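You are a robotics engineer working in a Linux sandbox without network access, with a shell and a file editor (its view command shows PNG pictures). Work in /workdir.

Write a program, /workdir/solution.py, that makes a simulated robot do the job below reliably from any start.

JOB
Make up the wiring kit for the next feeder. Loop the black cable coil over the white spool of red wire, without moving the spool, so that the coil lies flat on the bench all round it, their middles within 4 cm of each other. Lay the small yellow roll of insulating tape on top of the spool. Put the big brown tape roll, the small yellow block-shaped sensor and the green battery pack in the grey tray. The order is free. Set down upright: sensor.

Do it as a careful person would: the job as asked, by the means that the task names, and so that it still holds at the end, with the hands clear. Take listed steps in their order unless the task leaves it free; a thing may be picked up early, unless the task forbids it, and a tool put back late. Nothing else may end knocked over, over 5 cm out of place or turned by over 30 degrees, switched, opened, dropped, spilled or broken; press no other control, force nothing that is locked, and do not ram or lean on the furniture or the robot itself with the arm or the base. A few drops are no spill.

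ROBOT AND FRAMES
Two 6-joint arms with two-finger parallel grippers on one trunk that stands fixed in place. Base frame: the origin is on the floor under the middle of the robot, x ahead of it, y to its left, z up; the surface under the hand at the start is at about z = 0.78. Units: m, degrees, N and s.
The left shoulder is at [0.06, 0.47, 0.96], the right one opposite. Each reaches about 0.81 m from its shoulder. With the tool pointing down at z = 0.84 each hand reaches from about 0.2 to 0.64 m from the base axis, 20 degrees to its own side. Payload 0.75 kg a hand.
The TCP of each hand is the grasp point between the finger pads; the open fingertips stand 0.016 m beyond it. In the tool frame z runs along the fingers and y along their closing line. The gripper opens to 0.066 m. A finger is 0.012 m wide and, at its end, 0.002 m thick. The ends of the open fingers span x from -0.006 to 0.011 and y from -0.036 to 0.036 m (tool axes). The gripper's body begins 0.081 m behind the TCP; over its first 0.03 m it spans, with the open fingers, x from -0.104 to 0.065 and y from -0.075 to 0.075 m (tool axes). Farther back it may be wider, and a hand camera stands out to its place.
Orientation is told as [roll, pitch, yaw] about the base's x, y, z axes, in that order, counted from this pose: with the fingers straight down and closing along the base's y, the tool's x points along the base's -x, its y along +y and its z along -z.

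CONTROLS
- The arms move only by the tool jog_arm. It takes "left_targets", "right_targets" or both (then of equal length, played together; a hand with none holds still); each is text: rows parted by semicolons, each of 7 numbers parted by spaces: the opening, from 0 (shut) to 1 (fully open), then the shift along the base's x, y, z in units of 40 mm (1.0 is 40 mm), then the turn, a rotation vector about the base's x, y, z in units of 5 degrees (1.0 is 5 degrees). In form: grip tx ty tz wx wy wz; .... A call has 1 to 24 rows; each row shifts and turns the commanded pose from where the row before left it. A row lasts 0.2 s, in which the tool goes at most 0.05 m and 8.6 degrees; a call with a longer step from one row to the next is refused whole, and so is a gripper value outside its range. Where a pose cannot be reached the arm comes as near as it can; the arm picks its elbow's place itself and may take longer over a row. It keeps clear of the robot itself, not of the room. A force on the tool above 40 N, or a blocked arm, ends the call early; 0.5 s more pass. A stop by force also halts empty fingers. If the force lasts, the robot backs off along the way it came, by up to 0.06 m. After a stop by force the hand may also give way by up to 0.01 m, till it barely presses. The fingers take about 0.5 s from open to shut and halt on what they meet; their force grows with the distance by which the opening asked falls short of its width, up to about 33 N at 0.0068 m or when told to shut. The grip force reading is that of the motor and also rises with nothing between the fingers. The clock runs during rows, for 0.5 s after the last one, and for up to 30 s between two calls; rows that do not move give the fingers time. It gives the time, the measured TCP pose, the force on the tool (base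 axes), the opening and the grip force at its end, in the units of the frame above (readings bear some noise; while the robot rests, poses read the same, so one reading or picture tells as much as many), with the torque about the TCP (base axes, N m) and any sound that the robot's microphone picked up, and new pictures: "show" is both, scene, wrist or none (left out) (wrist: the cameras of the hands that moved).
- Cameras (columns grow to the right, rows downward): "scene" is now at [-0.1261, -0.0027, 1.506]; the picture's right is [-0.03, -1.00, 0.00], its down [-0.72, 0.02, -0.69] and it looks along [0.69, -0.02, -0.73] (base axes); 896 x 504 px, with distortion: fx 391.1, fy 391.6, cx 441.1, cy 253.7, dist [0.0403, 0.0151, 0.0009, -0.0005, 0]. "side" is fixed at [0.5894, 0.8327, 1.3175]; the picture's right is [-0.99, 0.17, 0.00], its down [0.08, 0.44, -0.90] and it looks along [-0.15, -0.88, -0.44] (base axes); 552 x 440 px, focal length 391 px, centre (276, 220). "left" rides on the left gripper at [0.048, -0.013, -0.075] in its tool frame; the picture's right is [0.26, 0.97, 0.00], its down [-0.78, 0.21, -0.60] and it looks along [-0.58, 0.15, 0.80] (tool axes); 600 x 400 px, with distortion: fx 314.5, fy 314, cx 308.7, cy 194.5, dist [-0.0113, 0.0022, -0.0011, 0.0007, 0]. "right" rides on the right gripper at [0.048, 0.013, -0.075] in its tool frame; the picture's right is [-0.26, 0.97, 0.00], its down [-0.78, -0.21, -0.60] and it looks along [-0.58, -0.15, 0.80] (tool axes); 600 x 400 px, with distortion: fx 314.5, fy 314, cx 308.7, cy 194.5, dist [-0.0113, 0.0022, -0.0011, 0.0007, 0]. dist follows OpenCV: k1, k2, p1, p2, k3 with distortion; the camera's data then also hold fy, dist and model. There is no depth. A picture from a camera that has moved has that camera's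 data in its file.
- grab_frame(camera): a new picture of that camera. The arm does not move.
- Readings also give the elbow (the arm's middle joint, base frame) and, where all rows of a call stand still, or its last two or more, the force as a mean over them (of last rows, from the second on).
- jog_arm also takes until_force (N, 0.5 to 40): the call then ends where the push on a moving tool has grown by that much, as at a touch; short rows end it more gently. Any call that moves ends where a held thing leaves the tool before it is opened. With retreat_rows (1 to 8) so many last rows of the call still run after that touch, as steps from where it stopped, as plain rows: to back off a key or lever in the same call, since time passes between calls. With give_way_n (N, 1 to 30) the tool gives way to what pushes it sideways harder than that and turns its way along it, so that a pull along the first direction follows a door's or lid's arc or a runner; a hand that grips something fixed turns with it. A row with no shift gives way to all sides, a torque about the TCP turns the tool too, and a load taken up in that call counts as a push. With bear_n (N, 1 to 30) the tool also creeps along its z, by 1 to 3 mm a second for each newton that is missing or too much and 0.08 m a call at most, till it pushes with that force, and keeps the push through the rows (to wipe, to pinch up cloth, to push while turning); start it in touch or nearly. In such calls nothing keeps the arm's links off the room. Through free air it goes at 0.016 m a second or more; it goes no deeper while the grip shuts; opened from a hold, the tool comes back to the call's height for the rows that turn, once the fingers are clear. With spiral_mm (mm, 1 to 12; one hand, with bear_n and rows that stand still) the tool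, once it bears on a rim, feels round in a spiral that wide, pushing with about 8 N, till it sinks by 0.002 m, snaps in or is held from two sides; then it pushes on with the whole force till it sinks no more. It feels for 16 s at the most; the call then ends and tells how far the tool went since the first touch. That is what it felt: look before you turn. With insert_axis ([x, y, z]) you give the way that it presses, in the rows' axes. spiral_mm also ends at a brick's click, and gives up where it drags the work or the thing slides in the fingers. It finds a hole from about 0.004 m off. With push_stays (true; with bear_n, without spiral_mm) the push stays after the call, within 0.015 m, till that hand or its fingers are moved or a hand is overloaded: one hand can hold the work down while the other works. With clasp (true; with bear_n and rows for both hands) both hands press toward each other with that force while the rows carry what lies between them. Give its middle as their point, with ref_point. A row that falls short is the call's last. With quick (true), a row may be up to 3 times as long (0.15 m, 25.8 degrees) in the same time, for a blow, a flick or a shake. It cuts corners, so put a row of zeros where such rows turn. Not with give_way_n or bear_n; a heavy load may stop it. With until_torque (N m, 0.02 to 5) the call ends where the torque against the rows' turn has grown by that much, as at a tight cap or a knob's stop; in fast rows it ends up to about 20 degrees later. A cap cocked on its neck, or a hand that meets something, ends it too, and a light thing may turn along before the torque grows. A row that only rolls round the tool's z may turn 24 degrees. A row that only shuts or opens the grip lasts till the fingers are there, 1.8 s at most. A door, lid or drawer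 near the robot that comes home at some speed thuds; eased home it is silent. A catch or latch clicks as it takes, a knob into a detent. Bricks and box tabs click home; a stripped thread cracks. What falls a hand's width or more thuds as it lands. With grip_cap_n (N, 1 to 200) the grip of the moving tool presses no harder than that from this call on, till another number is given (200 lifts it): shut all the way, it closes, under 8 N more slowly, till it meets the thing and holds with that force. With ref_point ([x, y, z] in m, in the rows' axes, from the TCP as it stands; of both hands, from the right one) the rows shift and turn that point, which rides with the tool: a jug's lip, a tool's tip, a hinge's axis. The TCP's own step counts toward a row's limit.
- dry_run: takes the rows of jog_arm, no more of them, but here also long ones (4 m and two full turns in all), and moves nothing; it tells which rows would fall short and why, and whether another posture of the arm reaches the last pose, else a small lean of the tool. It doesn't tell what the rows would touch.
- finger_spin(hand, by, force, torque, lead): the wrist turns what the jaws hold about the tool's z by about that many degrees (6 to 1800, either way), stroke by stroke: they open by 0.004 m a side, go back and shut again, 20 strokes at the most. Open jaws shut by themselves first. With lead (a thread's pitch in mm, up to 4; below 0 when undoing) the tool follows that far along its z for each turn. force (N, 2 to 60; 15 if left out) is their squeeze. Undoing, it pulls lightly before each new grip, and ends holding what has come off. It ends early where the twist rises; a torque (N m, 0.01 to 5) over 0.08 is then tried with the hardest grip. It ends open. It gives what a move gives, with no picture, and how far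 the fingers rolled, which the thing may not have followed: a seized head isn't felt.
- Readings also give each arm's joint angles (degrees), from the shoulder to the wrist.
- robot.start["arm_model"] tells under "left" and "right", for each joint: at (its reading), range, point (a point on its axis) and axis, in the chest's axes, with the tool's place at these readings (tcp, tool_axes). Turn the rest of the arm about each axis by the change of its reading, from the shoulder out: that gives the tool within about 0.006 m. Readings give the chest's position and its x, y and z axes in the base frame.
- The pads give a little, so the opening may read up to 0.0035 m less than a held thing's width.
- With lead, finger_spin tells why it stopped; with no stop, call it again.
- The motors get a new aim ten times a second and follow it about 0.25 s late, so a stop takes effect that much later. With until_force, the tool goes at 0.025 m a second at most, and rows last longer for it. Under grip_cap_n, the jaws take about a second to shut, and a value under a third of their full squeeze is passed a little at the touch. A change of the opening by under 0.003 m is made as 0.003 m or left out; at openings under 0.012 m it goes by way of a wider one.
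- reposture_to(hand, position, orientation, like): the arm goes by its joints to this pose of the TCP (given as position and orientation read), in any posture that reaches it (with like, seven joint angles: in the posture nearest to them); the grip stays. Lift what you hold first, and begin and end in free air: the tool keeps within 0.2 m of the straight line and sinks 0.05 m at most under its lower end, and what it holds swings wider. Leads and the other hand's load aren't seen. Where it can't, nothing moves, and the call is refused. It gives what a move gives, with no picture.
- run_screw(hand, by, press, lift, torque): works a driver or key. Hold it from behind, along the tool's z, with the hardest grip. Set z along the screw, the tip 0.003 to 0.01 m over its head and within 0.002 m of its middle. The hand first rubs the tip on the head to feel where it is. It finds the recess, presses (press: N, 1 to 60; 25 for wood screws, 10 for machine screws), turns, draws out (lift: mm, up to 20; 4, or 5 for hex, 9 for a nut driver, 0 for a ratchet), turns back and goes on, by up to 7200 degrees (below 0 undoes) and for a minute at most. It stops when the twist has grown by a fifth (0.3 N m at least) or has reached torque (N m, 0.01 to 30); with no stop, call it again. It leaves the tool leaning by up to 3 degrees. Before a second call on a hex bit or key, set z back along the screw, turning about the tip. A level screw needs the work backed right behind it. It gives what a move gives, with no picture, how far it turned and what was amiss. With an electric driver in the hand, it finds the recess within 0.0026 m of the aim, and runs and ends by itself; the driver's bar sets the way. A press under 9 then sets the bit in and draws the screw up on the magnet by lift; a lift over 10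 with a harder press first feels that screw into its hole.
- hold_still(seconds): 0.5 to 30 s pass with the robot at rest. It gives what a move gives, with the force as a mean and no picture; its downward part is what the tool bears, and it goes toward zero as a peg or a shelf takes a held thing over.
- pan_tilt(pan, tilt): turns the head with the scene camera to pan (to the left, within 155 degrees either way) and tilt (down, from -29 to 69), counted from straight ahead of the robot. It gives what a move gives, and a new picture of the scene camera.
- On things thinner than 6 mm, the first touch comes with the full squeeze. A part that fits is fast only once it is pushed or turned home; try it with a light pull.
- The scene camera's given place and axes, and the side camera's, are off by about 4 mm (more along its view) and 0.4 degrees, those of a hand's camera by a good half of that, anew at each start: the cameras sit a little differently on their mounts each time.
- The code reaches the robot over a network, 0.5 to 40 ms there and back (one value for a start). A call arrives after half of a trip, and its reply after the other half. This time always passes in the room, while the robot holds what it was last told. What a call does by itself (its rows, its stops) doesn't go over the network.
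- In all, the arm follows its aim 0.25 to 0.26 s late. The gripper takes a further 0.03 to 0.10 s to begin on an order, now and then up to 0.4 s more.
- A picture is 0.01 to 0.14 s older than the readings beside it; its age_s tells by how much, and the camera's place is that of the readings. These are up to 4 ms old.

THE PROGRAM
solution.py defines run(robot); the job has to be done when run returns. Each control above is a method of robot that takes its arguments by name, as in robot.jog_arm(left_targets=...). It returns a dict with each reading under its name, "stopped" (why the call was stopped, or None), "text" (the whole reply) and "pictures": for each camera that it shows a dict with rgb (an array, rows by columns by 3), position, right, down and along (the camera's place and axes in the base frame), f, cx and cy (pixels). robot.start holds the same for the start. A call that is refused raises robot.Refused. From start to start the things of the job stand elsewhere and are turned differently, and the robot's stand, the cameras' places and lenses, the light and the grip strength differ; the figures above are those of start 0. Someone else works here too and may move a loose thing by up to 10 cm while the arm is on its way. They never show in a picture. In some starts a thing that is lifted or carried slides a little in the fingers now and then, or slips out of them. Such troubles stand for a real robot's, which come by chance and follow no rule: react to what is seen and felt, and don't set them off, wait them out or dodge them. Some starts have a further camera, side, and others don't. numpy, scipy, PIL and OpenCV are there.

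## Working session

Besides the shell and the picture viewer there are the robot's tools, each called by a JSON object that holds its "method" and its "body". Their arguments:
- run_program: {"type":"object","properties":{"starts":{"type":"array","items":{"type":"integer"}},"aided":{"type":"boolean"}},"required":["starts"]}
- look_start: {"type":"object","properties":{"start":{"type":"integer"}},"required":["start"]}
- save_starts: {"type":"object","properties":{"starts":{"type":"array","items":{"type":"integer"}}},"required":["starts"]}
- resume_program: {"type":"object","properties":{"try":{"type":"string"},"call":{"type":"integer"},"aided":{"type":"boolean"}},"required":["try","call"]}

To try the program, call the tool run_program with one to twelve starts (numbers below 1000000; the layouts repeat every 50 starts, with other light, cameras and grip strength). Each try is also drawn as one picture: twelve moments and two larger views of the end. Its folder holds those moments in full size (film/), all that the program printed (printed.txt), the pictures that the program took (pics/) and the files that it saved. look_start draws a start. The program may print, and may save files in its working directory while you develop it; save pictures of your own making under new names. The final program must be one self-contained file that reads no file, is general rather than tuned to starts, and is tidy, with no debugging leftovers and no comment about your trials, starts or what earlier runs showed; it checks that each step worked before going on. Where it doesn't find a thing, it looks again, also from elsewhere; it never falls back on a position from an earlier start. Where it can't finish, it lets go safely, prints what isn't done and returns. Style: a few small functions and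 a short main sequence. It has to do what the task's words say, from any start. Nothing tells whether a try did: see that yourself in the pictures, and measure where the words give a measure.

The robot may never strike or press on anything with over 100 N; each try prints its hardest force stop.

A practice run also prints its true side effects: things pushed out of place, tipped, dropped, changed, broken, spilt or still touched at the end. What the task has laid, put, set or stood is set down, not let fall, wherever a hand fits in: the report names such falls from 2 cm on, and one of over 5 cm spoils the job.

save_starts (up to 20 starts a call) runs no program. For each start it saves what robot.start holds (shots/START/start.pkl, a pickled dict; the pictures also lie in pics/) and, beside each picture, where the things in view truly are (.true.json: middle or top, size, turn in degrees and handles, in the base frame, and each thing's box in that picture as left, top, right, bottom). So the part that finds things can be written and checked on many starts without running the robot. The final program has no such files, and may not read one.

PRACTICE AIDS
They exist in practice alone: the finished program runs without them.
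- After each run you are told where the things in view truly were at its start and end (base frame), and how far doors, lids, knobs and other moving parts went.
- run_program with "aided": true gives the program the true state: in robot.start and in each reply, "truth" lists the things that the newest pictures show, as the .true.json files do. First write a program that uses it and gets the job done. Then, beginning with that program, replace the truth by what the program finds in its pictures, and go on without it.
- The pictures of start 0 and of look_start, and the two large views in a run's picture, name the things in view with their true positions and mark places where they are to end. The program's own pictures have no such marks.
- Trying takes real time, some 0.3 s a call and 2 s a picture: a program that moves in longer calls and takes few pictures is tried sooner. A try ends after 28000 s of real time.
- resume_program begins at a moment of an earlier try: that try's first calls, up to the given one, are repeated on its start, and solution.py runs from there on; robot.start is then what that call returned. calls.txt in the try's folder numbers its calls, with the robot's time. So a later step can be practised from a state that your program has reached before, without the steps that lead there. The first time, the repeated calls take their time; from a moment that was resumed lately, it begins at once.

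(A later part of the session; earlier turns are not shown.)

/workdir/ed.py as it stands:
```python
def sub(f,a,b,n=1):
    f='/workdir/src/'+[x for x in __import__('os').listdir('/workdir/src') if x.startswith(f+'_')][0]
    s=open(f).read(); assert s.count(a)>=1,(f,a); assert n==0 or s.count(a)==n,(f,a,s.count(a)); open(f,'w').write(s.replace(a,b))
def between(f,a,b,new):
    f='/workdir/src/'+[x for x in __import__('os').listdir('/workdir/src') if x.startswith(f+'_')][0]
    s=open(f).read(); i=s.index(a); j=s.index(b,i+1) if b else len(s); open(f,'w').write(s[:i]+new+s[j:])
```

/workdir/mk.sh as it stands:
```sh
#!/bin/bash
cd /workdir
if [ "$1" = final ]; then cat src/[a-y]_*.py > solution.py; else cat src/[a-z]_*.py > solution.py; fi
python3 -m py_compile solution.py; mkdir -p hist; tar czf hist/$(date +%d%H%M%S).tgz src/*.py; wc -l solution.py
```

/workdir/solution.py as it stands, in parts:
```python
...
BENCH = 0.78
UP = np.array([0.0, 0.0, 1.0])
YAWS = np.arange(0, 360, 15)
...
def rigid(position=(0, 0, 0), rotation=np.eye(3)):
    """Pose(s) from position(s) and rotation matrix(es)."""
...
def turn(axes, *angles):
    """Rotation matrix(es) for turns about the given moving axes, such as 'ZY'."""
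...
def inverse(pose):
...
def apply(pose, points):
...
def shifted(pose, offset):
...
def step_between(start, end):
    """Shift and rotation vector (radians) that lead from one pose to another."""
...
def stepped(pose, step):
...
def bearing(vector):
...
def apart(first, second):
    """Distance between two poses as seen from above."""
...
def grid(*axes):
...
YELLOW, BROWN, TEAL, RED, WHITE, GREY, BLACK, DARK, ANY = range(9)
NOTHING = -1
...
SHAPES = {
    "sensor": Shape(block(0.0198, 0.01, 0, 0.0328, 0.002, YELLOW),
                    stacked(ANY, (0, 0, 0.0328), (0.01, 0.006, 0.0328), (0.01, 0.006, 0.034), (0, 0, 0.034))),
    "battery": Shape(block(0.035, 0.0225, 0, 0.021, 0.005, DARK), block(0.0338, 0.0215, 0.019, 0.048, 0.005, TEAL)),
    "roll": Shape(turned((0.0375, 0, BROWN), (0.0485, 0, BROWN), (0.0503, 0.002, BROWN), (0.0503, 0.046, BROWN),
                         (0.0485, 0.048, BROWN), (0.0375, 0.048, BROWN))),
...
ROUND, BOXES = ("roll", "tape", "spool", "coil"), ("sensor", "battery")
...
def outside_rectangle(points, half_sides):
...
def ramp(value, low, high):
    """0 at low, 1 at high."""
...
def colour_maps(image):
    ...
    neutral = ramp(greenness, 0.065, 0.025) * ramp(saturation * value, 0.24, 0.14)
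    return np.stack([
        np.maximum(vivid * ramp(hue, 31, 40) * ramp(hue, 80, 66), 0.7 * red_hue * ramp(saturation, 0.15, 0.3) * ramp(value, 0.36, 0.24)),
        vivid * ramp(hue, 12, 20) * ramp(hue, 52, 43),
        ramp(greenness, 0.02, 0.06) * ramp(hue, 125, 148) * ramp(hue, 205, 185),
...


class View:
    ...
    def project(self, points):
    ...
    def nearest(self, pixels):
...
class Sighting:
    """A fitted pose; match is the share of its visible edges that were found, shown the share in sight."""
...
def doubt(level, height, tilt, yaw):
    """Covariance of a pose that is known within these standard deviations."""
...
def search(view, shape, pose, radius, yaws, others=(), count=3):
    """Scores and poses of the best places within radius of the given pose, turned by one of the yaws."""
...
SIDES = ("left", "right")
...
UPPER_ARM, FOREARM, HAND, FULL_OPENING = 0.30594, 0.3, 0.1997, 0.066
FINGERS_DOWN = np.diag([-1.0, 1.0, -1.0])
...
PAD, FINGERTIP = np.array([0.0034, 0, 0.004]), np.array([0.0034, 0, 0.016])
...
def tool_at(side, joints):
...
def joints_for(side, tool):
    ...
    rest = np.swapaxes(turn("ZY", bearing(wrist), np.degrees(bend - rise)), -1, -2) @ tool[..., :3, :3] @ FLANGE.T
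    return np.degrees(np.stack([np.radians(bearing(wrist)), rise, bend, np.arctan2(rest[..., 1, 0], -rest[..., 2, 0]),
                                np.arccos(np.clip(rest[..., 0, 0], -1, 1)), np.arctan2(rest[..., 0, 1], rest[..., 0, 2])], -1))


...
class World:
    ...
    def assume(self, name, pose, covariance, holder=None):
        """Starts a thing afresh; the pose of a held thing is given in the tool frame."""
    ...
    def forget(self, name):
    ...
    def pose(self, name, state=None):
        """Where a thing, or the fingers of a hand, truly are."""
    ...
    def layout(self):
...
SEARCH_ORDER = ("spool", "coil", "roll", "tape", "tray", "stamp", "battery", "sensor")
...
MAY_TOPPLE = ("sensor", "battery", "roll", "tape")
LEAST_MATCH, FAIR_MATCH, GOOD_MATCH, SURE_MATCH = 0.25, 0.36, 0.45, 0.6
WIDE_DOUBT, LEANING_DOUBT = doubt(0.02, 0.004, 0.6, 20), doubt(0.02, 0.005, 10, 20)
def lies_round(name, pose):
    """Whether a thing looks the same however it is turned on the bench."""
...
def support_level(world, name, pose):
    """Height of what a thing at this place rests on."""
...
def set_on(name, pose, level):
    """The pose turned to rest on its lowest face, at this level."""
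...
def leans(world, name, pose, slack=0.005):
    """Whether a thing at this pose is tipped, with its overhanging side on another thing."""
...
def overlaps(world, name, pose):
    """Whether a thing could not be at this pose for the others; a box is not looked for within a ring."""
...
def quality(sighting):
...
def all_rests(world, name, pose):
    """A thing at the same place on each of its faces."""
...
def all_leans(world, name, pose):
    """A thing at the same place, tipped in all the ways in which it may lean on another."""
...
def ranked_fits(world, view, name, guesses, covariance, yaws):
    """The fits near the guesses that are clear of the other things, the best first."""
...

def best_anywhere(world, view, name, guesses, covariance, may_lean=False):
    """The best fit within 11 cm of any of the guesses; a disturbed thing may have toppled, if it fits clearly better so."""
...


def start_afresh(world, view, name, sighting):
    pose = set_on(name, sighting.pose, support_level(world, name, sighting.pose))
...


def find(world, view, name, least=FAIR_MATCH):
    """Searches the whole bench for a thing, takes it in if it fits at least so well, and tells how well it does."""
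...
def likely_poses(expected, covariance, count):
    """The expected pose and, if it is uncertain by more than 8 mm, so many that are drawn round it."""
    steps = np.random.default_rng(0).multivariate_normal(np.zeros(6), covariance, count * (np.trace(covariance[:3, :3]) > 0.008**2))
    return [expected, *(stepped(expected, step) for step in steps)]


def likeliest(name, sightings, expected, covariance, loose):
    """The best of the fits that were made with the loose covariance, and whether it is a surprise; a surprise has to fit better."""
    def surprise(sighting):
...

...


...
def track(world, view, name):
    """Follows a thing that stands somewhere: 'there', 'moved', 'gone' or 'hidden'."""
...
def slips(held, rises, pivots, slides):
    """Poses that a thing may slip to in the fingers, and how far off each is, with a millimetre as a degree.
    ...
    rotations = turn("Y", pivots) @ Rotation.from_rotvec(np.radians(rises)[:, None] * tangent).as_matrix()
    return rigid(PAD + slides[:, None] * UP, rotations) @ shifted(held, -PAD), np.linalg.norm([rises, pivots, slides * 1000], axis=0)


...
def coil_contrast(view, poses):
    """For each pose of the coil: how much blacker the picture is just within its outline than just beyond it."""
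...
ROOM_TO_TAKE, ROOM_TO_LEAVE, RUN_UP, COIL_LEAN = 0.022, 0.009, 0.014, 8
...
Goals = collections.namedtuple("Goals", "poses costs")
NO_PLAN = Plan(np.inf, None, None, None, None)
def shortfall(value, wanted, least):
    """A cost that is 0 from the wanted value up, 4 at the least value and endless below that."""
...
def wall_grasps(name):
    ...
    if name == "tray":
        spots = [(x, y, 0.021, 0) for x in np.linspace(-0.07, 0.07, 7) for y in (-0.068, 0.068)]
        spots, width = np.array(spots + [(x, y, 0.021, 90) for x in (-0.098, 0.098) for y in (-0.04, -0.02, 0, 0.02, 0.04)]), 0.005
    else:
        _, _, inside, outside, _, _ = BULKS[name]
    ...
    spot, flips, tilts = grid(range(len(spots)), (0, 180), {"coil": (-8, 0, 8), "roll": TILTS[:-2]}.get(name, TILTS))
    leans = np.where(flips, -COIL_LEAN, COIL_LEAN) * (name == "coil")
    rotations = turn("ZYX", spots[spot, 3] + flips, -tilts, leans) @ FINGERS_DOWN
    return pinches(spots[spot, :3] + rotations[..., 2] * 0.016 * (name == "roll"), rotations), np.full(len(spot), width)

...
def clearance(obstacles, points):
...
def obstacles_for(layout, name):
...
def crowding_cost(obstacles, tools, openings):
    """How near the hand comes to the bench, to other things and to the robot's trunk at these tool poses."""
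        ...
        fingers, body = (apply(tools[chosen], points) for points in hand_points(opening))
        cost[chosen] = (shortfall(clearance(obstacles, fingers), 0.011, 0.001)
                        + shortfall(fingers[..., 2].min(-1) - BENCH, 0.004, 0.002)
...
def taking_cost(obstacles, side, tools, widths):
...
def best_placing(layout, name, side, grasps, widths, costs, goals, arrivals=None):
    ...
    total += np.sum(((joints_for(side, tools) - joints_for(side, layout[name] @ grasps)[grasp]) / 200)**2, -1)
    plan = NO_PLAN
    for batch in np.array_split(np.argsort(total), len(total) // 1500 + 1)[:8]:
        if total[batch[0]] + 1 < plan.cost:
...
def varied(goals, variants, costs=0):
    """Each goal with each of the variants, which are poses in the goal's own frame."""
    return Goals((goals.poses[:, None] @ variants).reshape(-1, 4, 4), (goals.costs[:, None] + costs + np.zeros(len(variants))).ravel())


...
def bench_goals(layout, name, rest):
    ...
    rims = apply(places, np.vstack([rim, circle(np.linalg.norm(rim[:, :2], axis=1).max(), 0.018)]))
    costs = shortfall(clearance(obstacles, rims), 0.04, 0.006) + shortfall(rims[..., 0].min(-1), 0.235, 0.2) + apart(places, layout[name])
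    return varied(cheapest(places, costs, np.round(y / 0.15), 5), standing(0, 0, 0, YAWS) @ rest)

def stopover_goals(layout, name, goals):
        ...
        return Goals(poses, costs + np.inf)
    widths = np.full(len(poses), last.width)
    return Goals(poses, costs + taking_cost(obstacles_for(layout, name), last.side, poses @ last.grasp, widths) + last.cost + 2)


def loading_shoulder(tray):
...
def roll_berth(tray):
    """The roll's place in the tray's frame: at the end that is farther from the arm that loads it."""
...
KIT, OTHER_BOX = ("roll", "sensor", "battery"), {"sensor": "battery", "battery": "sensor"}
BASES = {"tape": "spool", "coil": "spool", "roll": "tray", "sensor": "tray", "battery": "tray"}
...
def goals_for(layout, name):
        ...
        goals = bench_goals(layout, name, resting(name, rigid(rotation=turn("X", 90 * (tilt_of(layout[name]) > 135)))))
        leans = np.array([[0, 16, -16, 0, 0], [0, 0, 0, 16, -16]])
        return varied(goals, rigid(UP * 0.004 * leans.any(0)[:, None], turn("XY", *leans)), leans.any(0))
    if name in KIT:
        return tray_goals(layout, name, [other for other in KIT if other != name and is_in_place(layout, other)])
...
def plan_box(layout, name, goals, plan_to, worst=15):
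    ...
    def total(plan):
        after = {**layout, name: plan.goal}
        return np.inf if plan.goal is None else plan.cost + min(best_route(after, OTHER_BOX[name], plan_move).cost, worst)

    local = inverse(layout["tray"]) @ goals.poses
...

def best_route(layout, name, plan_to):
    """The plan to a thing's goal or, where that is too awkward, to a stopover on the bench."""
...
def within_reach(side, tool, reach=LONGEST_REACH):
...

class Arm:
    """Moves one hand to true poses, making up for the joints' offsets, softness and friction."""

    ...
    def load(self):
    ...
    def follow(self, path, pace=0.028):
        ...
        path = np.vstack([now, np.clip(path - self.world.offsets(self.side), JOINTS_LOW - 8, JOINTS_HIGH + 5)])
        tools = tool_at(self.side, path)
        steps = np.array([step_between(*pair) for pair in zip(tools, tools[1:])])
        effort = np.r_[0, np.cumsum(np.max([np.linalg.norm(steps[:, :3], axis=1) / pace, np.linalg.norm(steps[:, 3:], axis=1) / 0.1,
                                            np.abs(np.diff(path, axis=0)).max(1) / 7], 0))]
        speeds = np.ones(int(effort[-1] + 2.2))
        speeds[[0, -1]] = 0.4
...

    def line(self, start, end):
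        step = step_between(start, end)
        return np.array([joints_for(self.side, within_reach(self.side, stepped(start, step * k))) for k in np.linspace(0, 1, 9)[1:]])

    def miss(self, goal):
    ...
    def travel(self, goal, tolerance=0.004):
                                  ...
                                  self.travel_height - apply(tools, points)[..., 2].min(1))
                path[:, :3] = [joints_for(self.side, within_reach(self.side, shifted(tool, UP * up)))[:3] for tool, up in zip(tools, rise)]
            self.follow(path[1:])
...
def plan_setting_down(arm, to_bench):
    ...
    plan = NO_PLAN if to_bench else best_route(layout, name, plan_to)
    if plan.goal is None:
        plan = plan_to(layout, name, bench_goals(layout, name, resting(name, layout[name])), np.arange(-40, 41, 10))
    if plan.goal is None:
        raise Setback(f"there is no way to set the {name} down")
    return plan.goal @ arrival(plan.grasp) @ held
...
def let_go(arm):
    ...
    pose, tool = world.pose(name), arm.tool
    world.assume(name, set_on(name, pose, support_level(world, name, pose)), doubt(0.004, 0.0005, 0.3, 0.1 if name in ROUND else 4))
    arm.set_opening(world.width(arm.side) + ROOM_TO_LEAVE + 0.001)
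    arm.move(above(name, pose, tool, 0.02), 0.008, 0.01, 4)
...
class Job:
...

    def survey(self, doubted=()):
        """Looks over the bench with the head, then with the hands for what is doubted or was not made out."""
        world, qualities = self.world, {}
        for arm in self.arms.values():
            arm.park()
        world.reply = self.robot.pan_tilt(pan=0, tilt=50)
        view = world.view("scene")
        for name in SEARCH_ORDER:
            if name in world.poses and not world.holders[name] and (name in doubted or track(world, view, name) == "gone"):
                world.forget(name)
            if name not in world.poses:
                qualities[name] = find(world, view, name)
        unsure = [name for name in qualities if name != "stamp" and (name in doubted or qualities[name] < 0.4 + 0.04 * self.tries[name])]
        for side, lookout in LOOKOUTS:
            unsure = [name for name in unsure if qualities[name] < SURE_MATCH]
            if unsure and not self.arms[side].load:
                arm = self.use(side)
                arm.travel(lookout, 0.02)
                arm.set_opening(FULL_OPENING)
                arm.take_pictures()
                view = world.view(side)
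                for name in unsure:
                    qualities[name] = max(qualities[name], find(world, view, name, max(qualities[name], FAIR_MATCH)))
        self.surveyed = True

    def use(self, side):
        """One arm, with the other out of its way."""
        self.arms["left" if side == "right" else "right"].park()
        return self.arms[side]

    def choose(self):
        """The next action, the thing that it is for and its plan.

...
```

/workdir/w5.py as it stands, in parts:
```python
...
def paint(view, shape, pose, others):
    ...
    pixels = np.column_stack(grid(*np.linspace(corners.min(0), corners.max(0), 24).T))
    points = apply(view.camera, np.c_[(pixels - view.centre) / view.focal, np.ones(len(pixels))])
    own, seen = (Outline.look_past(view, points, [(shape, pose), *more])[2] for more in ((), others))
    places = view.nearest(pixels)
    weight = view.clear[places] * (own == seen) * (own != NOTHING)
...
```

```bash
cd /workdir && cp -r src src_before_tidy && awk 'length>120 && length<=130{print substr(FILENAME,5,1)": "$0}' src/[a-y]_*.py
```

```text
b:     return np.c_[[x, x, x - cut, cut - x, -x, -x, cut - x, x - cut], [cut - y, y - cut, y, y, y - cut, cut - y, -y, -y], [z] * 8]
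b: # For keeping clear: a rectangle's half-sides, how far inside and outside of it the solid lies, its height, its rounding.
b:     section = np.stack([outside_rectangle(local[..., :2], (x, y)) - (outside - inside) / 2, local[..., 2] - height / 2], -1)
c:         return np.clip(pixels[..., 1] + 0.5, 0, height - 1).astype(int), np.clip(pixels[..., 0] + 0.5, 0, width - 1).astype(int)
c:         across *= np.sign(np.sum(across * (pixels - view.project(points + inward @ pose[:3, :3].T * 1e-4)), -1))[:, None]
c:         """For candidate places (points x n x 2) of the edges: do the colours on both sides fit, and is the view free?"""
c:         beyond = np.where(outer == NOTHING, 1 - telling * view.colours[(inner, *outside)], view.colours[(outer, *outside)])
c:     points, places = apply(view.camera, np.c_[(pixels - view.centre) / view.focal, np.ones(len(pixels))]), view.nearest(pixels)
c:     return weight @ np.where(own == ANY, 1 - view.colours[YELLOW][places], view.colours[(own, *places)]) / (weight.sum() + 1e-9)
c:         score += outline.weight @ (fits * free * change / (change + 0.12)) / (outline.weight @ free + 0.25 * outline.whole)
c:     return [(best[k], shifted(poses[scores[:, k].argmax()], shifts[k])) for k in peaks[np.argsort(-best[peaks])[:count]]]
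d:     upper, fore = turn("ZY", joints[..., 0], -joints[..., 1]), turn("ZY", joints[..., 0], joints[..., 2] - joints[..., 1])
d:                                 np.arccos(np.clip(rest[..., 0, 0], -1, 1)), np.arctan2(rest[..., 0, 1], rest[..., 0, 2])], -1))
d:         parts.append([(loop, DARK) for loop in (np.tile(root.mean(0), (4, 1)), root, tip, np.tile(tip.mean(0), (4, 1)))])
f:     """The best fit within 11 cm of any of the guesses; a disturbed thing may have toppled, if it fits clearly better so."""
f:     yaws = [0] if lies_round(name, guesses[0]) else np.arange(0, 180, 15 if name == "tray" or view.name in SIDES else 36)
f:         tipped = [each for pose in poses[:2] + [each.pose for each in fallen[:3]] for each in all_leans(world, name, pose)]
f:     """Follows the coil as it sags, pivots and slides in the fingers, which hardly ever takes it upward: 'there' or 'moved'."""
f:     poses, sizes = slips(inverse(tool) @ expected, np.arange(-84, 85, 3), np.arange(-45, 46, 3), np.arange(-0.012, 0.029, 0.004))
f:     best = np.argmax(coil_contrast(head_view, tool @ poses) + coil_contrast(hand_view, tool @ poses) - 0.1 * ramp(sizes, 0, 15))
g:                         + shortfall(np.minimum(clearance(obstacles, body), body[..., 2].min(-1) - BENCH - 0.01), 0.025, 0.002)
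g:             total[batch] += crowding_cost(obstacles_for(layout, name), tools[batch], widths[grasp[batch]] + ROOM_TO_LEAVE)
g:     return Goals(poses, costs + taking_cost(obstacles_for(layout, name), last.side, poses @ last.grasp, widths) + last.cost + 2)
g:     x, y, yaws = grid(np.arange(-0.08, 0.081, 0.004), np.arange(-0.048, 0.049, 0.004), 0 if name in ROUND else YAWS[:12])
g:     """What it costs to leave the tray at these poses: it may be in the coil's way, or far from the arm that loads it."""
g:     far = np.linalg.norm((trays @ roll_berth(layout["tray"]))[..., :2, 3] - loading_shoulder(layout["tray"])[:2], axis=-1)
g:     """Of the plans for each side of the tray and each way round, the one that leaves the other box the easiest way in."""
g:         return np.inf if plan.goal is None else plan.cost + min(best_route(after, OTHER_BOX[name], plan_move).cost, worst)
g:     plans = [plan_to(layout, name, Goals(goals.poses, np.where(groups == group, goals.costs, np.inf))) for group in range(4)]
h:         rows = [" ".join(f"{value:.4f}" for value in (self.grip, *step[:3] / 0.04, *np.degrees(step[3:]) / 5)) for step in steps]
h:                 self.world.reply = self.robot.jog_arm(**{self.side + "_targets": ";".join(rows[first:first + 24])}, **options)
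i:     """Before an awkward job on a thing: learns the joints' offsets anew from the small thing that is easiest to get at."""
i:     if finger_depth(name, origin, origin @ inverse(world.pose(name)) @ arm.tool) < 0.68 * finger_depth(name, origin, tool):
i:     """The goal for the load, which may land at a tilt and settle flat between the pads; the coil lands on its low side."""
i:     bases = {base: world.pose(base) for base in world.poses if base == BASES[name] and apart(goal, world.pose(base)) < 0.12}
i:             if name in world.poses and not world.holders[name] and (name in doubted or track(world, view, name) == "gone"):
i:         The tray and what is in it make room if need be. A thing that fell is set down anew even if it fell into its place.
i:         layout, to_do = self.world.layout(), [name for name in BASES if name in self.not_done() or name in self.world.fallen]
i:         options += [(move_thing, name, lambda name=name: plan_box(layout, name, goals_for(layout, name), plan_move, np.inf))
i:         print("Not done: " + "; ".join(WORDS[name] for name in self.not_done()) if self.not_done() else "The kit is made up.")
```

```bash
cd /workdir && cat > e1.py <<'E'
from ed import *
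# shapes
sub('b','''    return np.c_[[x, x, x - cut, cut - x, -x, -x, cut - x, x - cut], [cut - y, y - cut, y, y, y - cut, cut - y, -y, -y], [z] * 8]
''','''    half = np.array([[x, cut - y], [x, y - cut], [x - cut, y], [cut - x, y]], float)
    return np.c_[np.vstack([half, -half]), np.full(8, z)]
''')
sub('b',"# For keeping clear: a rectangle's half-sides, how far inside and outside of it the solid lies, its height, its rounding.",
 "# For keeping clear: a rectangle's half-sides, how far inside and outside of it the solid lies, its height and rounding.")
sub('b','''    section = np.stack([outside_rectangle(local[..., :2], (x, y)) - (outside - inside) / 2, local[..., 2] - height / 2], -1)
''','''    across = outside_rectangle(local[..., :2], (x, y)) - (outside - inside) / 2
    section = np.stack([across, local[..., 2] - height / 2], -1)
''')
# vision
sub('c','''    return np.stack([
        np.maximum(vivid * ramp(hue, 31, 40) * ramp(hue, 80, 66), 0.7 * red_hue * ramp(saturation, 0.15, 0.3) * ramp(value, 0.36, 0.24)),
''','''    lens = 0.7 * red_hue * ramp(saturation, 0.15, 0.3) * ramp(value, 0.36, 0.24)
    return np.stack([
        np.maximum(vivid * ramp(hue, 31, 40) * ramp(hue, 80, 66), lens),
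''')
sub('c','''        return np.clip(pixels[..., 1] + 0.5, 0, height - 1).astype(int), np.clip(pixels[..., 0] + 0.5, 0, width - 1).astype(int)
''','''        return (np.clip(pixels[..., 1] + 0.5, 0, height - 1).astype(int),
                np.clip(pixels[..., 0] + 0.5, 0, width - 1).astype(int))
''')
sub('c','''        across *= np.sign(np.sum(across * (pixels - view.project(points + inward @ pose[:3, :3].T * 1e-4)), -1))[:, None]
''','''        outward = pixels - view.project(points + inward @ pose[:3, :3].T * 1e-4)
        across *= np.sign(np.sum(across * outward, -1))[:, None]
''')
sub('c','For candidate places (points x n x 2) of the edges: do the colours on both sides fit, and is the view free?','For places (points x n x 2) of the edges: do the colours on both sides fit, and is the view free?')
sub('c','''        beyond = np.where(outer == NOTHING, 1 - telling * view.colours[(inner, *outside)], view.colours[(outer, *outside)])
''','''        unlike_inner = 1 - telling * view.colours[(inner, *outside)]
        beyond = np.where(outer == NOTHING, unlike_inner, view.colours[(outer, *outside)])
''')
sub('c','''    points, places = apply(view.camera, np.c_[(pixels - view.centre) / view.focal, np.ones(len(pixels))]), view.nearest(pixels)
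''','''    points = apply(view.camera, np.c_[(pixels - view.centre) / view.focal, np.ones(len(pixels))])
    places = view.nearest(pixels)
''')
sub('c','''    return weight @ np.where(own == ANY, 1 - view.colours[YELLOW][places], view.colours[(own, *places)]) / (weight.sum() + 1e-9)
''','''    fits = np.where(own == ANY, 1 - view.colours[YELLOW][places], view.colours[(own, *places)])
    return weight @ fits / (weight.sum() + 1e-9)
''')
sub('c','''        score += outline.weight @ (fits * free * change / (change + 0.12)) / (outline.weight @ free + 0.25 * outline.whole)
''','''        found = outline.weight @ (fits * free * change / (change + 0.12))
        score += found / (outline.weight @ free + 0.25 * outline.whole)
''')
sub('c','''    return [(best[k], shifted(poses[scores[:, k].argmax()], shifts[k])) for k in peaks[np.argsort(-best[peaks])[:count]]]
''','''    peaks = peaks[np.argsort(-best[peaks])[:count]]
    return [(best[k], shifted(poses[scores[:, k].argmax()], shifts[k])) for k in peaks]
''')
# build
sub('d','''    upper, fore = turn("ZY", joints[..., 0], -joints[..., 1]), turn("ZY", joints[..., 0], joints[..., 2] - joints[..., 1])
''','''    upper = turn("ZY", joints[..., 0], -joints[..., 1])
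    fore = turn("ZY", joints[..., 0], joints[..., 2] - joints[..., 1])
''')
sub('d','''    return np.degrees(np.stack([np.radians(bearing(wrist)), rise, bend, np.arctan2(rest[..., 1, 0], -rest[..., 2, 0]),
                                np.arccos(np.clip(rest[..., 0, 0], -1, 1)), np.arctan2(rest[..., 0, 1], rest[..., 0, 2])], -1))
''','''    roll, spin = np.arctan2(rest[..., 1, 0], -rest[..., 2, 0]), np.arctan2(rest[..., 0, 1], rest[..., 0, 2])
    pitch = np.arccos(np.clip(rest[..., 0, 0], -1, 1))
    return np.degrees(np.stack([np.radians(bearing(wrist)), rise, bend, roll, pitch, spin], -1))
''')
sub('d','''        parts.append([(loop, DARK) for loop in (np.tile(root.mean(0), (4, 1)), root, tip, np.tile(tip.mean(0), (4, 1)))])
''','''        loops = np.tile(root.mean(0), (4, 1)), root, tip, np.tile(tip.mean(0), (4, 1))
        parts.append([(loop, DARK) for loop in loops])
''')
# finding
between('f','def best_anywhere','def start_afresh','''def leaning_fits(world, view, name, guesses):
    """The fits near the guesses in which a thing leans on another."""
    tipped = [each for pose in guesses for each in all_leans(world, name, pose)]
    sightings = ranked_fits(world, view, name, tipped, LEANING_DOUBT, (-30, 0, 30))
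    return [each for each in sightings if leans(world, name, each.pose)]


def best_anywhere(world, view, name, guesses, covariance, may_lean=False):
    """The best fit within 11 cm of a guess; a disturbed thing counts as toppled if it fits clearly better so."""
    yaw_step = 15 if name == "tray" or view.name in SIDES else 36
    yaws = [0] if lies_round(name, guesses[0]) else np.arange(0, 180, yaw_step)
    found = [entry for guess in guesses for entry in search(view, SHAPES[name], guess, 0.11, yaws, count=4)]
    poses = [pose for _, pose in sorted(found, key=lambda entry: -entry[0])]
    free = [pose for pose in poses if not overlaps(world, name, pose)][:5]
    plain = next(iter(ranked_fits(world, view, name, free, covariance, np.arange(-45, 46, 15))), Sighting(guesses[0]))
    if name not in BASES or name not in world.disturbed or quality(plain) > 0.65:
        return plain
    rests = [each for pose in poses[:2] if name in MAY_TOPPLE for each in all_rests(world, name, pose)]
    fallen = ranked_fits(world, view, name, rests, covariance, YAWS[:12])
    if may_lean and max(map(quality, [plain, *fallen])) < 0.56:
        fallen += leaning_fits(world, view, name, poses[:2] + [each.pose for each in fallen[:3]])
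    return max([plain, *fallen], key=lambda each: quality(each) + 0.1 * (each is plain))


''')
sub('f','''    steps = np.random.default_rng(0).multivariate_normal(np.zeros(6), covariance, count * (np.trace(covariance[:3, :3]) > 0.008**2))
''','''    uncertain = np.trace(covariance[:3, :3]) > 0.008**2
    steps = np.random.default_rng(0).multivariate_normal(np.zeros(6), covariance, count if uncertain else 0)
''')
sub('f','The best of the fits that were made with the loose covariance, and whether it is a surprise; a surprise has to fit better.',
 'The best of the fits made with the loose covariance, and whether it is a surprise, which has to fit better.')
sub('f','''    return rigid(PAD + slides[:, None] * UP, rotations) @ shifted(held, -PAD), np.linalg.norm([rises, pivots, slides * 1000], axis=0)
''','''    poses = rigid(PAD + slides[:, None] * UP, rotations) @ shifted(held, -PAD)
    return poses, np.linalg.norm([rises, pivots, slides * 1000], axis=0)
''')
sub('f',"Follows the coil as it sags, pivots and slides in the fingers, which hardly ever takes it upward: 'there' or 'moved'.","Follows the coil as it sags, pivots and slides in the fingers, but does not rise far: 'there' or 'moved'.")
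sub('f','''    poses, sizes = slips(inverse(tool) @ expected, np.arange(-84, 85, 3), np.arange(-45, 46, 3), np.arange(-0.012, 0.029, 0.004))
''','''    slides = np.arange(-0.012, 0.029, 0.004)
    poses, sizes = slips(inverse(tool) @ expected, np.arange(-84, 85, 3), np.arange(-45, 46, 3), slides)
''')
sub('f','''    best = np.argmax(coil_contrast(head_view, tool @ poses) + coil_contrast(hand_view, tool @ poses) - 0.1 * ramp(sizes, 0, 15))
''','''    contrast = coil_contrast(head_view, tool @ poses) + coil_contrast(hand_view, tool @ poses)
    best = np.argmax(contrast - 0.1 * ramp(sizes, 0, 15))
''')
# planning
sub('g','''        spots = [(x, y, 0.021, 0) for x in np.linspace(-0.07, 0.07, 7) for y in (-0.068, 0.068)]
        spots, width = np.array(spots + [(x, y, 0.021, 90) for x in (-0.098, 0.098) for y in (-0.04, -0.02, 0, 0.02, 0.04)]), 0.005
''','''        sides = [(x, y, 0.021, 0) for x in np.linspace(-0.07, 0.07, 7) for y in (-0.068, 0.068)]
        ends = [(x, y, 0.021, 90) for x in (-0.098, 0.098) for y in np.linspace(-0.04, 0.04, 5)]
        spots, width = np.array(sides + ends), 0.005
''')
sub('g','''    leans = np.where(flips, -COIL_LEAN, COIL_LEAN) * (name == "coil")
    rotations = turn("ZYX", spots[spot, 3] + flips, -tilts, leans) @ FINGERS_DOWN
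''','''    rolls = np.where(flips, -COIL_LEAN, COIL_LEAN) * (name == "coil")
    rotations = turn("ZYX", spots[spot, 3] + flips, -tilts, rolls) @ FINGERS_DOWN
''')
sub('g','''        leans = np.array([[0, 16, -16, 0, 0], [0, 0, 0, 16, -16]])
        return varied(goals, rigid(UP * 0.004 * leans.any(0)[:, None], turn("XY", *leans)), leans.any(0))
''','''        tips = np.array([[0, 16, -16, 0, 0], [0, 0, 0, 16, -16]])
        return varied(goals, rigid(UP * 0.004 * tips.any(0)[:, None], turn("XY", *tips)), tips.any(0))
''')
sub('g','''        cost[chosen] = (shortfall(clearance(obstacles, fingers), 0.011, 0.001)''','''        body_room = np.minimum(clearance(obstacles, body), body[..., 2].min(-1) - BENCH - 0.01)
        cost[chosen] = (shortfall(clearance(obstacles, fingers), 0.011, 0.001)''')
sub('g','shortfall(np.minimum(clearance(obstacles, body), body[..., 2].min(-1) - BENCH - 0.01), 0.025, 0.002)','shortfall(body_room, 0.025, 0.002)')
sub('g','''    plan = NO_PLAN
    for batch in''','''    plan, obstacles = NO_PLAN, obstacles_for(layout, name)
    for batch in''')
sub('g','crowding_cost(obstacles_for(layout, name), tools[batch]','crowding_cost(obstacles, tools[batch]')
sub('g','''    return Goals((goals.poses[:, None] @ variants).reshape(-1, 4, 4), (goals.costs[:, None] + costs + np.zeros(len(variants))).ravel())
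''','''    poses = (goals.poses[:, None] @ variants).reshape(-1, 4, 4)
    return Goals(poses, (goals.costs[:, None] + costs + np.zeros(len(variants))).ravel())
''')
sub('g','''    costs = shortfall(clearance(obstacles, rims), 0.04, 0.006) + shortfall(rims[..., 0].min(-1), 0.235, 0.2) + apart(places, layout[name])
''','''    costs = (shortfall(clearance(obstacles, rims), 0.04, 0.006) + shortfall(rims[..., 0].min(-1), 0.235, 0.2)
             + apart(places, layout[name]))
''')
sub('g','''    widths = np.full(len(poses), last.width)
    return Goals(poses, costs + taking_cost(obstacles_for(layout, name), last.side, poses @ last.grasp, widths) + last.cost + 2)
''','''    taking = taking_cost(obstacles_for(layout, name), last.side, poses @ last.grasp, np.full(len(poses), last.width))
    return Goals(poses, costs + taking + last.cost + 2)
''')
sub('g','''    x, y, yaws = grid(np.arange(-0.08, 0.081, 0.004), np.arange(-0.048, 0.049, 0.004), 0 if name in ROUND else YAWS[:12])
''','''    yaws = 0 if name in ROUND else YAWS[:12]
    x, y, yaws = grid(np.arange(-0.08, 0.081, 0.004), np.arange(-0.048, 0.049, 0.004), yaws)
''')
sub('g',"What it costs to leave the tray at these poses: it may be in the coil's way, or far from the arm that loads it.","The cost of the tray at these poses: it may be in the coil's way, or far from the arm that loads it.")
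sub('g','''    far = np.linalg.norm((trays @ roll_berth(layout["tray"]))[..., :2, 3] - loading_shoulder(layout["tray"])[:2], axis=-1)
''','''    far = apart(trays @ roll_berth(layout["tray"]), rigid(loading_shoulder(layout["tray"])))
''')
sub('g','Of the plans for each side of the tray and each way round, the one that leaves the other box the easiest way in.','Of the plans for each side of the tray and way round, the one that leaves the other box the easiest way in.')
sub('g','''        after = {**layout, name: plan.goal}
        return np.inf if plan.goal is None else plan.cost + min(best_route(after, OTHER_BOX[name], plan_move).cost, worst)
''','''        if plan.goal is None:
            return np.inf
        return plan.cost + min(best_route({**layout, name: plan.goal}, OTHER_BOX[name], plan_move).cost, worst)
''')
sub('g','''    plans = [plan_to(layout, name, Goals(goals.poses, np.where(groups == group, goals.costs, np.inf))) for group in range(4)]
    return min([NO_PLAN, *plans], key=total)
''','''    subsets = [Goals(goals.poses, np.where(groups == group, goals.costs, np.inf)) for group in range(4)]
    return min([NO_PLAN, *(plan_to(layout, name, subset) for subset in subsets)], key=total)
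''')
# arm
sub('h','''class Arm:
    """Moves''','''def rows_needed(side, path, pace):
    """How many rows it takes to come to each point of a path of joint angles."""
    tools = tool_at(side, path)
    steps = np.array([step_between(*pair) for pair in zip(tools, tools[1:])])
    shifts, turns = np.linalg.norm(steps[:, :3], axis=1), np.linalg.norm(steps[:, 3:], axis=1)
    return np.r_[0, np.cumsum(np.max([shifts / pace, turns / 0.1, np.abs(np.diff(path, axis=0)).max(1) / 7], 0))]


class Arm:
    """Moves''')
between('h','''        tools = tool_at(self.side, path)
        steps = np.array([step_between(*pair) for pair in zip(tools, tools[1:])])
        effort''','        speeds = np.ones','''        effort = rows_needed(self.side, path, pace)
''')
sub('h','''        rows = [" ".join(f"{value:.4f}" for value in (self.grip, *step[:3] / 0.04, *np.degrees(step[3:]) / 5)) for step in steps]
''','''        numbers = [(self.grip, *step[:3] / 0.04, *np.degrees(step[3:]) / 5) for step in steps]
        rows = [" ".join(f"{value:.4f}" for value in row) for row in numbers]
''')
sub('h','''            try:
                self.world.reply = self.robot.jog_arm(**{self.side + "_targets": ";".join(rows[first:first + 24])}, **options)
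''','''            targets = {self.side + "_targets": ";".join(rows[first:first + 24])}
            try:
                self.world.reply = self.robot.jog_arm(**targets, **options)
''')
sub('h','''    def line(self, start, end):
        step = step_between(start, end)
        return np.array([joints_for(self.side, within_reach(self.side, stepped(start, step * k))) for k in np.linspace(0, 1, 9)[1:]])
''','''    def joints_toward(self, tool):
        return joints_for(self.side, within_reach(self.side, tool))

    def line(self, start, end):
        step = step_between(start, end)
        return np.array([self.joints_toward(stepped(start, step * k)) for k in np.linspace(0, 1, 9)[1:]])
''')
sub('h','[joints_for(self.side, within_reach(self.side, shifted(tool, UP * up)))[:3] for tool','[self.joints_toward(shifted(tool, UP * up))[:3] for tool')
# job
sub('i',"Before an awkward job on a thing: learns the joints' offsets anew from the small thing that is easiest to get at.","Before an awkward job: learns the joints' offsets anew from the small thing that is easiest to get at.")
sub('i','''    if finger_depth(name, origin, origin @ inverse(world.pose(name)) @ arm.tool) < 0.68 * finger_depth(name, origin, tool):
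''','''    depth = finger_depth(name, origin, origin @ inverse(world.pose(name)) @ arm.tool)
    if depth < 0.68 * finger_depth(name, origin, tool):
''')
sub('i',"The goal for the load, which may land at a tilt and settle flat between the pads; the coil lands on its low side.","The load's goal; it may land at a tilt and settle flat between the pads. The coil lands on its low side.")
sub('i','''    bases = {base: world.pose(base) for base in world.poses if base == BASES[name] and apart(goal, world.pose(base)) < 0.12}
''','''    bases = {base: pose for base, pose in world.layout().items() if base == BASES[name] and apart(goal, pose) < 0.12}
''')
sub('i','''    world.assume(name, set_on(name, pose, support_level(world, name, pose)), doubt(0.004, 0.0005, 0.3, 0.1 if name in ROUND else 4))
''','''    rest = set_on(name, pose, support_level(world, name, pose))
    world.assume(name, rest, doubt(0.004, 0.0005, 0.3, 0.1 if name in ROUND else 4))
''')
between('i','    def survey(self','    def use(self','''    def survey(self, doubted=()):
        """Looks over the bench with the head, then with the hands for what is doubted or was not made out."""
        world, qualities = self.world, {}
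        for arm in self.arms.values():
            arm.park()
        world.reply = self.robot.pan_tilt(pan=0, tilt=50)
        view = world.view("scene")
        for name in SEARCH_ORDER:
            set_down = name in world.poses and not world.holders[name]
            if set_down and (name in doubted or track(world, view, name) == "gone"):
                world.forget(name)
            if name not in world.poses:
                qualities[name] = find(world, view, name)
        self.search_with_hands({name: fit for name, fit in qualities.items()
                                if name != "stamp" and (name in doubted or fit < 0.4 + 0.04 * self.tries[name])})
        self.surveyed = True

    def search_with_hands(self, qualities):
        """Looks from one place after another until these things, which fit so well by now, are made out for sure."""
        for side, lookout in LOOKOUTS:
            unsure = [name for name in qualities if qualities[name] < SURE_MATCH]
            if unsure and not self.arms[side].load:
                arm = self.use(side)
                arm.travel(lookout, 0.02)
                arm.set_opening(FULL_OPENING)
                arm.take_pictures()
                view = self.world.view(side)
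                for name in unsure:
                    found = find(self.world, view, name, max(qualities[name], FAIR_MATCH))
                    qualities[name] = max(qualities[name], found)

''')
sub('i','{name: fit for name, fit in qualities.items()','{name: found for name, found in qualities.items()'); sub('i','or fit < 0.4','or found < 0.4')
sub('i','''        The tray and what is in it make room if need be. A thing that fell is set down anew even if it fell into its place.
''','''        The tray and its contents make room if need be. A thing that fell is set down anew, wherever it landed.
''')
sub('i','''        layout, to_do = self.world.layout(), [name for name in BASES if name in self.not_done() or name in self.world.fallen]
        options = []
''','''        layout, options = self.world.layout(), []
        to_do = [name for name in BASES if name in self.not_done() or name in self.world.fallen]
''')
sub('i','''lambda name=name: plan_box(layout, name, goals_for(layout, name), plan_move, np.inf))
                    for name in BOXES if to_do == [OTHER_BOX[name]]]''','''lambda name=name: plan_making_room(layout, name))
                    for name in BOXES if to_do == [OTHER_BOX[name]]]''')
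sub('g','def best_route(','''def plan_making_room(layout, name):
    """The plan to move a box within the tray so that the other one has a way in."""
    return plan_box(layout, name, goals_for(layout, name), plan_move, np.inf)


def best_route(''')
sub('i','''        print("Not done: " + "; ".join(WORDS[name] for name in self.not_done()) if self.not_done() else "The kit is made up.")
''','''        left_over = [WORDS[name] for name in self.not_done()]
        print("Not done: " + "; ".join(left_over) if left_over else "The kit is made up.")
''')
E
python3 e1.py && ./mk.sh final && awk 'length>120{print FNR": "$0}' solution.py
cat > eq.py <<'E'
import glob,pickle,sys,numpy as np,copy,cv2
def mod(d):
    g={}; exec(''.join(open(f).read() for f in sorted(glob.glob(f'/workdir/{d}/[a-y]_*.py'))),g); return g
A,B=mod('src_before_tidy'),mod('src')
for n in A['SHAPES']: assert np.allclose(A['SHAPES'][n].points,B['SHAPES'][n].points),n
L=pickle.load(open('runs/036_start131/log.pkl','rb'))
def W(g,i,k):
    d=copy.deepcopy(L[i][k]); w=g['World'].__new__(g['World']); w.__dict__=d
    for p in d['reply'].get('pictures',{}).values():
        if p['rgb'].ndim<3: p['rgb']=cv2.imdecode(p['rgb'],1)
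    return w
for i in range(1,len(L),3):
    out=[]
    for g in (A,B):
        w=W(g,i,0); side=[s for s in ('left','right') if s in w.reply['pictures']]
        if not side: break
        r=g['take_in'](w,side[0],None); out.append((r,w.state))
    if out: print(i,out[0][0]==out[1][0],np.abs(out[0][1]-out[1][1]).max(),end='; ')
for n in ('tape','coil','roll','sensor','battery'):
    p=[g['best_route'](W(g,0,1).layout(),n,g['plan_move']) for g in (A,B)]; print(n,p[0].cost,p[1].cost)
p=[g['plan_move'](W(g,0,1).layout(),'tray',g['tray_shift_goals'](W(g,0,1).layout())) for g in (A,B)]; print(p[0].cost,p[1].cost)
E
OMP_NUM_THREADS=1 python3 eq.py
```

```text
1830 solution.py
1 True 0.0; 4 True 0.0; 7 True 0.0; 10 True 0.0; 13 True 0.0; 16 True 0.0; 19 True 0.0; 22 True 0.0; 25 True 0.0; 28 True 0.0; 31 True 0.0; 34 True 0.0; 37 True 0.0; 40 True 0.0; 43 True 0.0; 46 True 0.0; tape 1.4988590257347996 1.4988590257347996
coil 2.6113183466683805 2.6113183466683805
roll inf inf
sensor 6.143461186020006 6.143461186020006
battery 5.581217538703272 5.581217538703272
2.3386556000615397 2.3386556000615397
```

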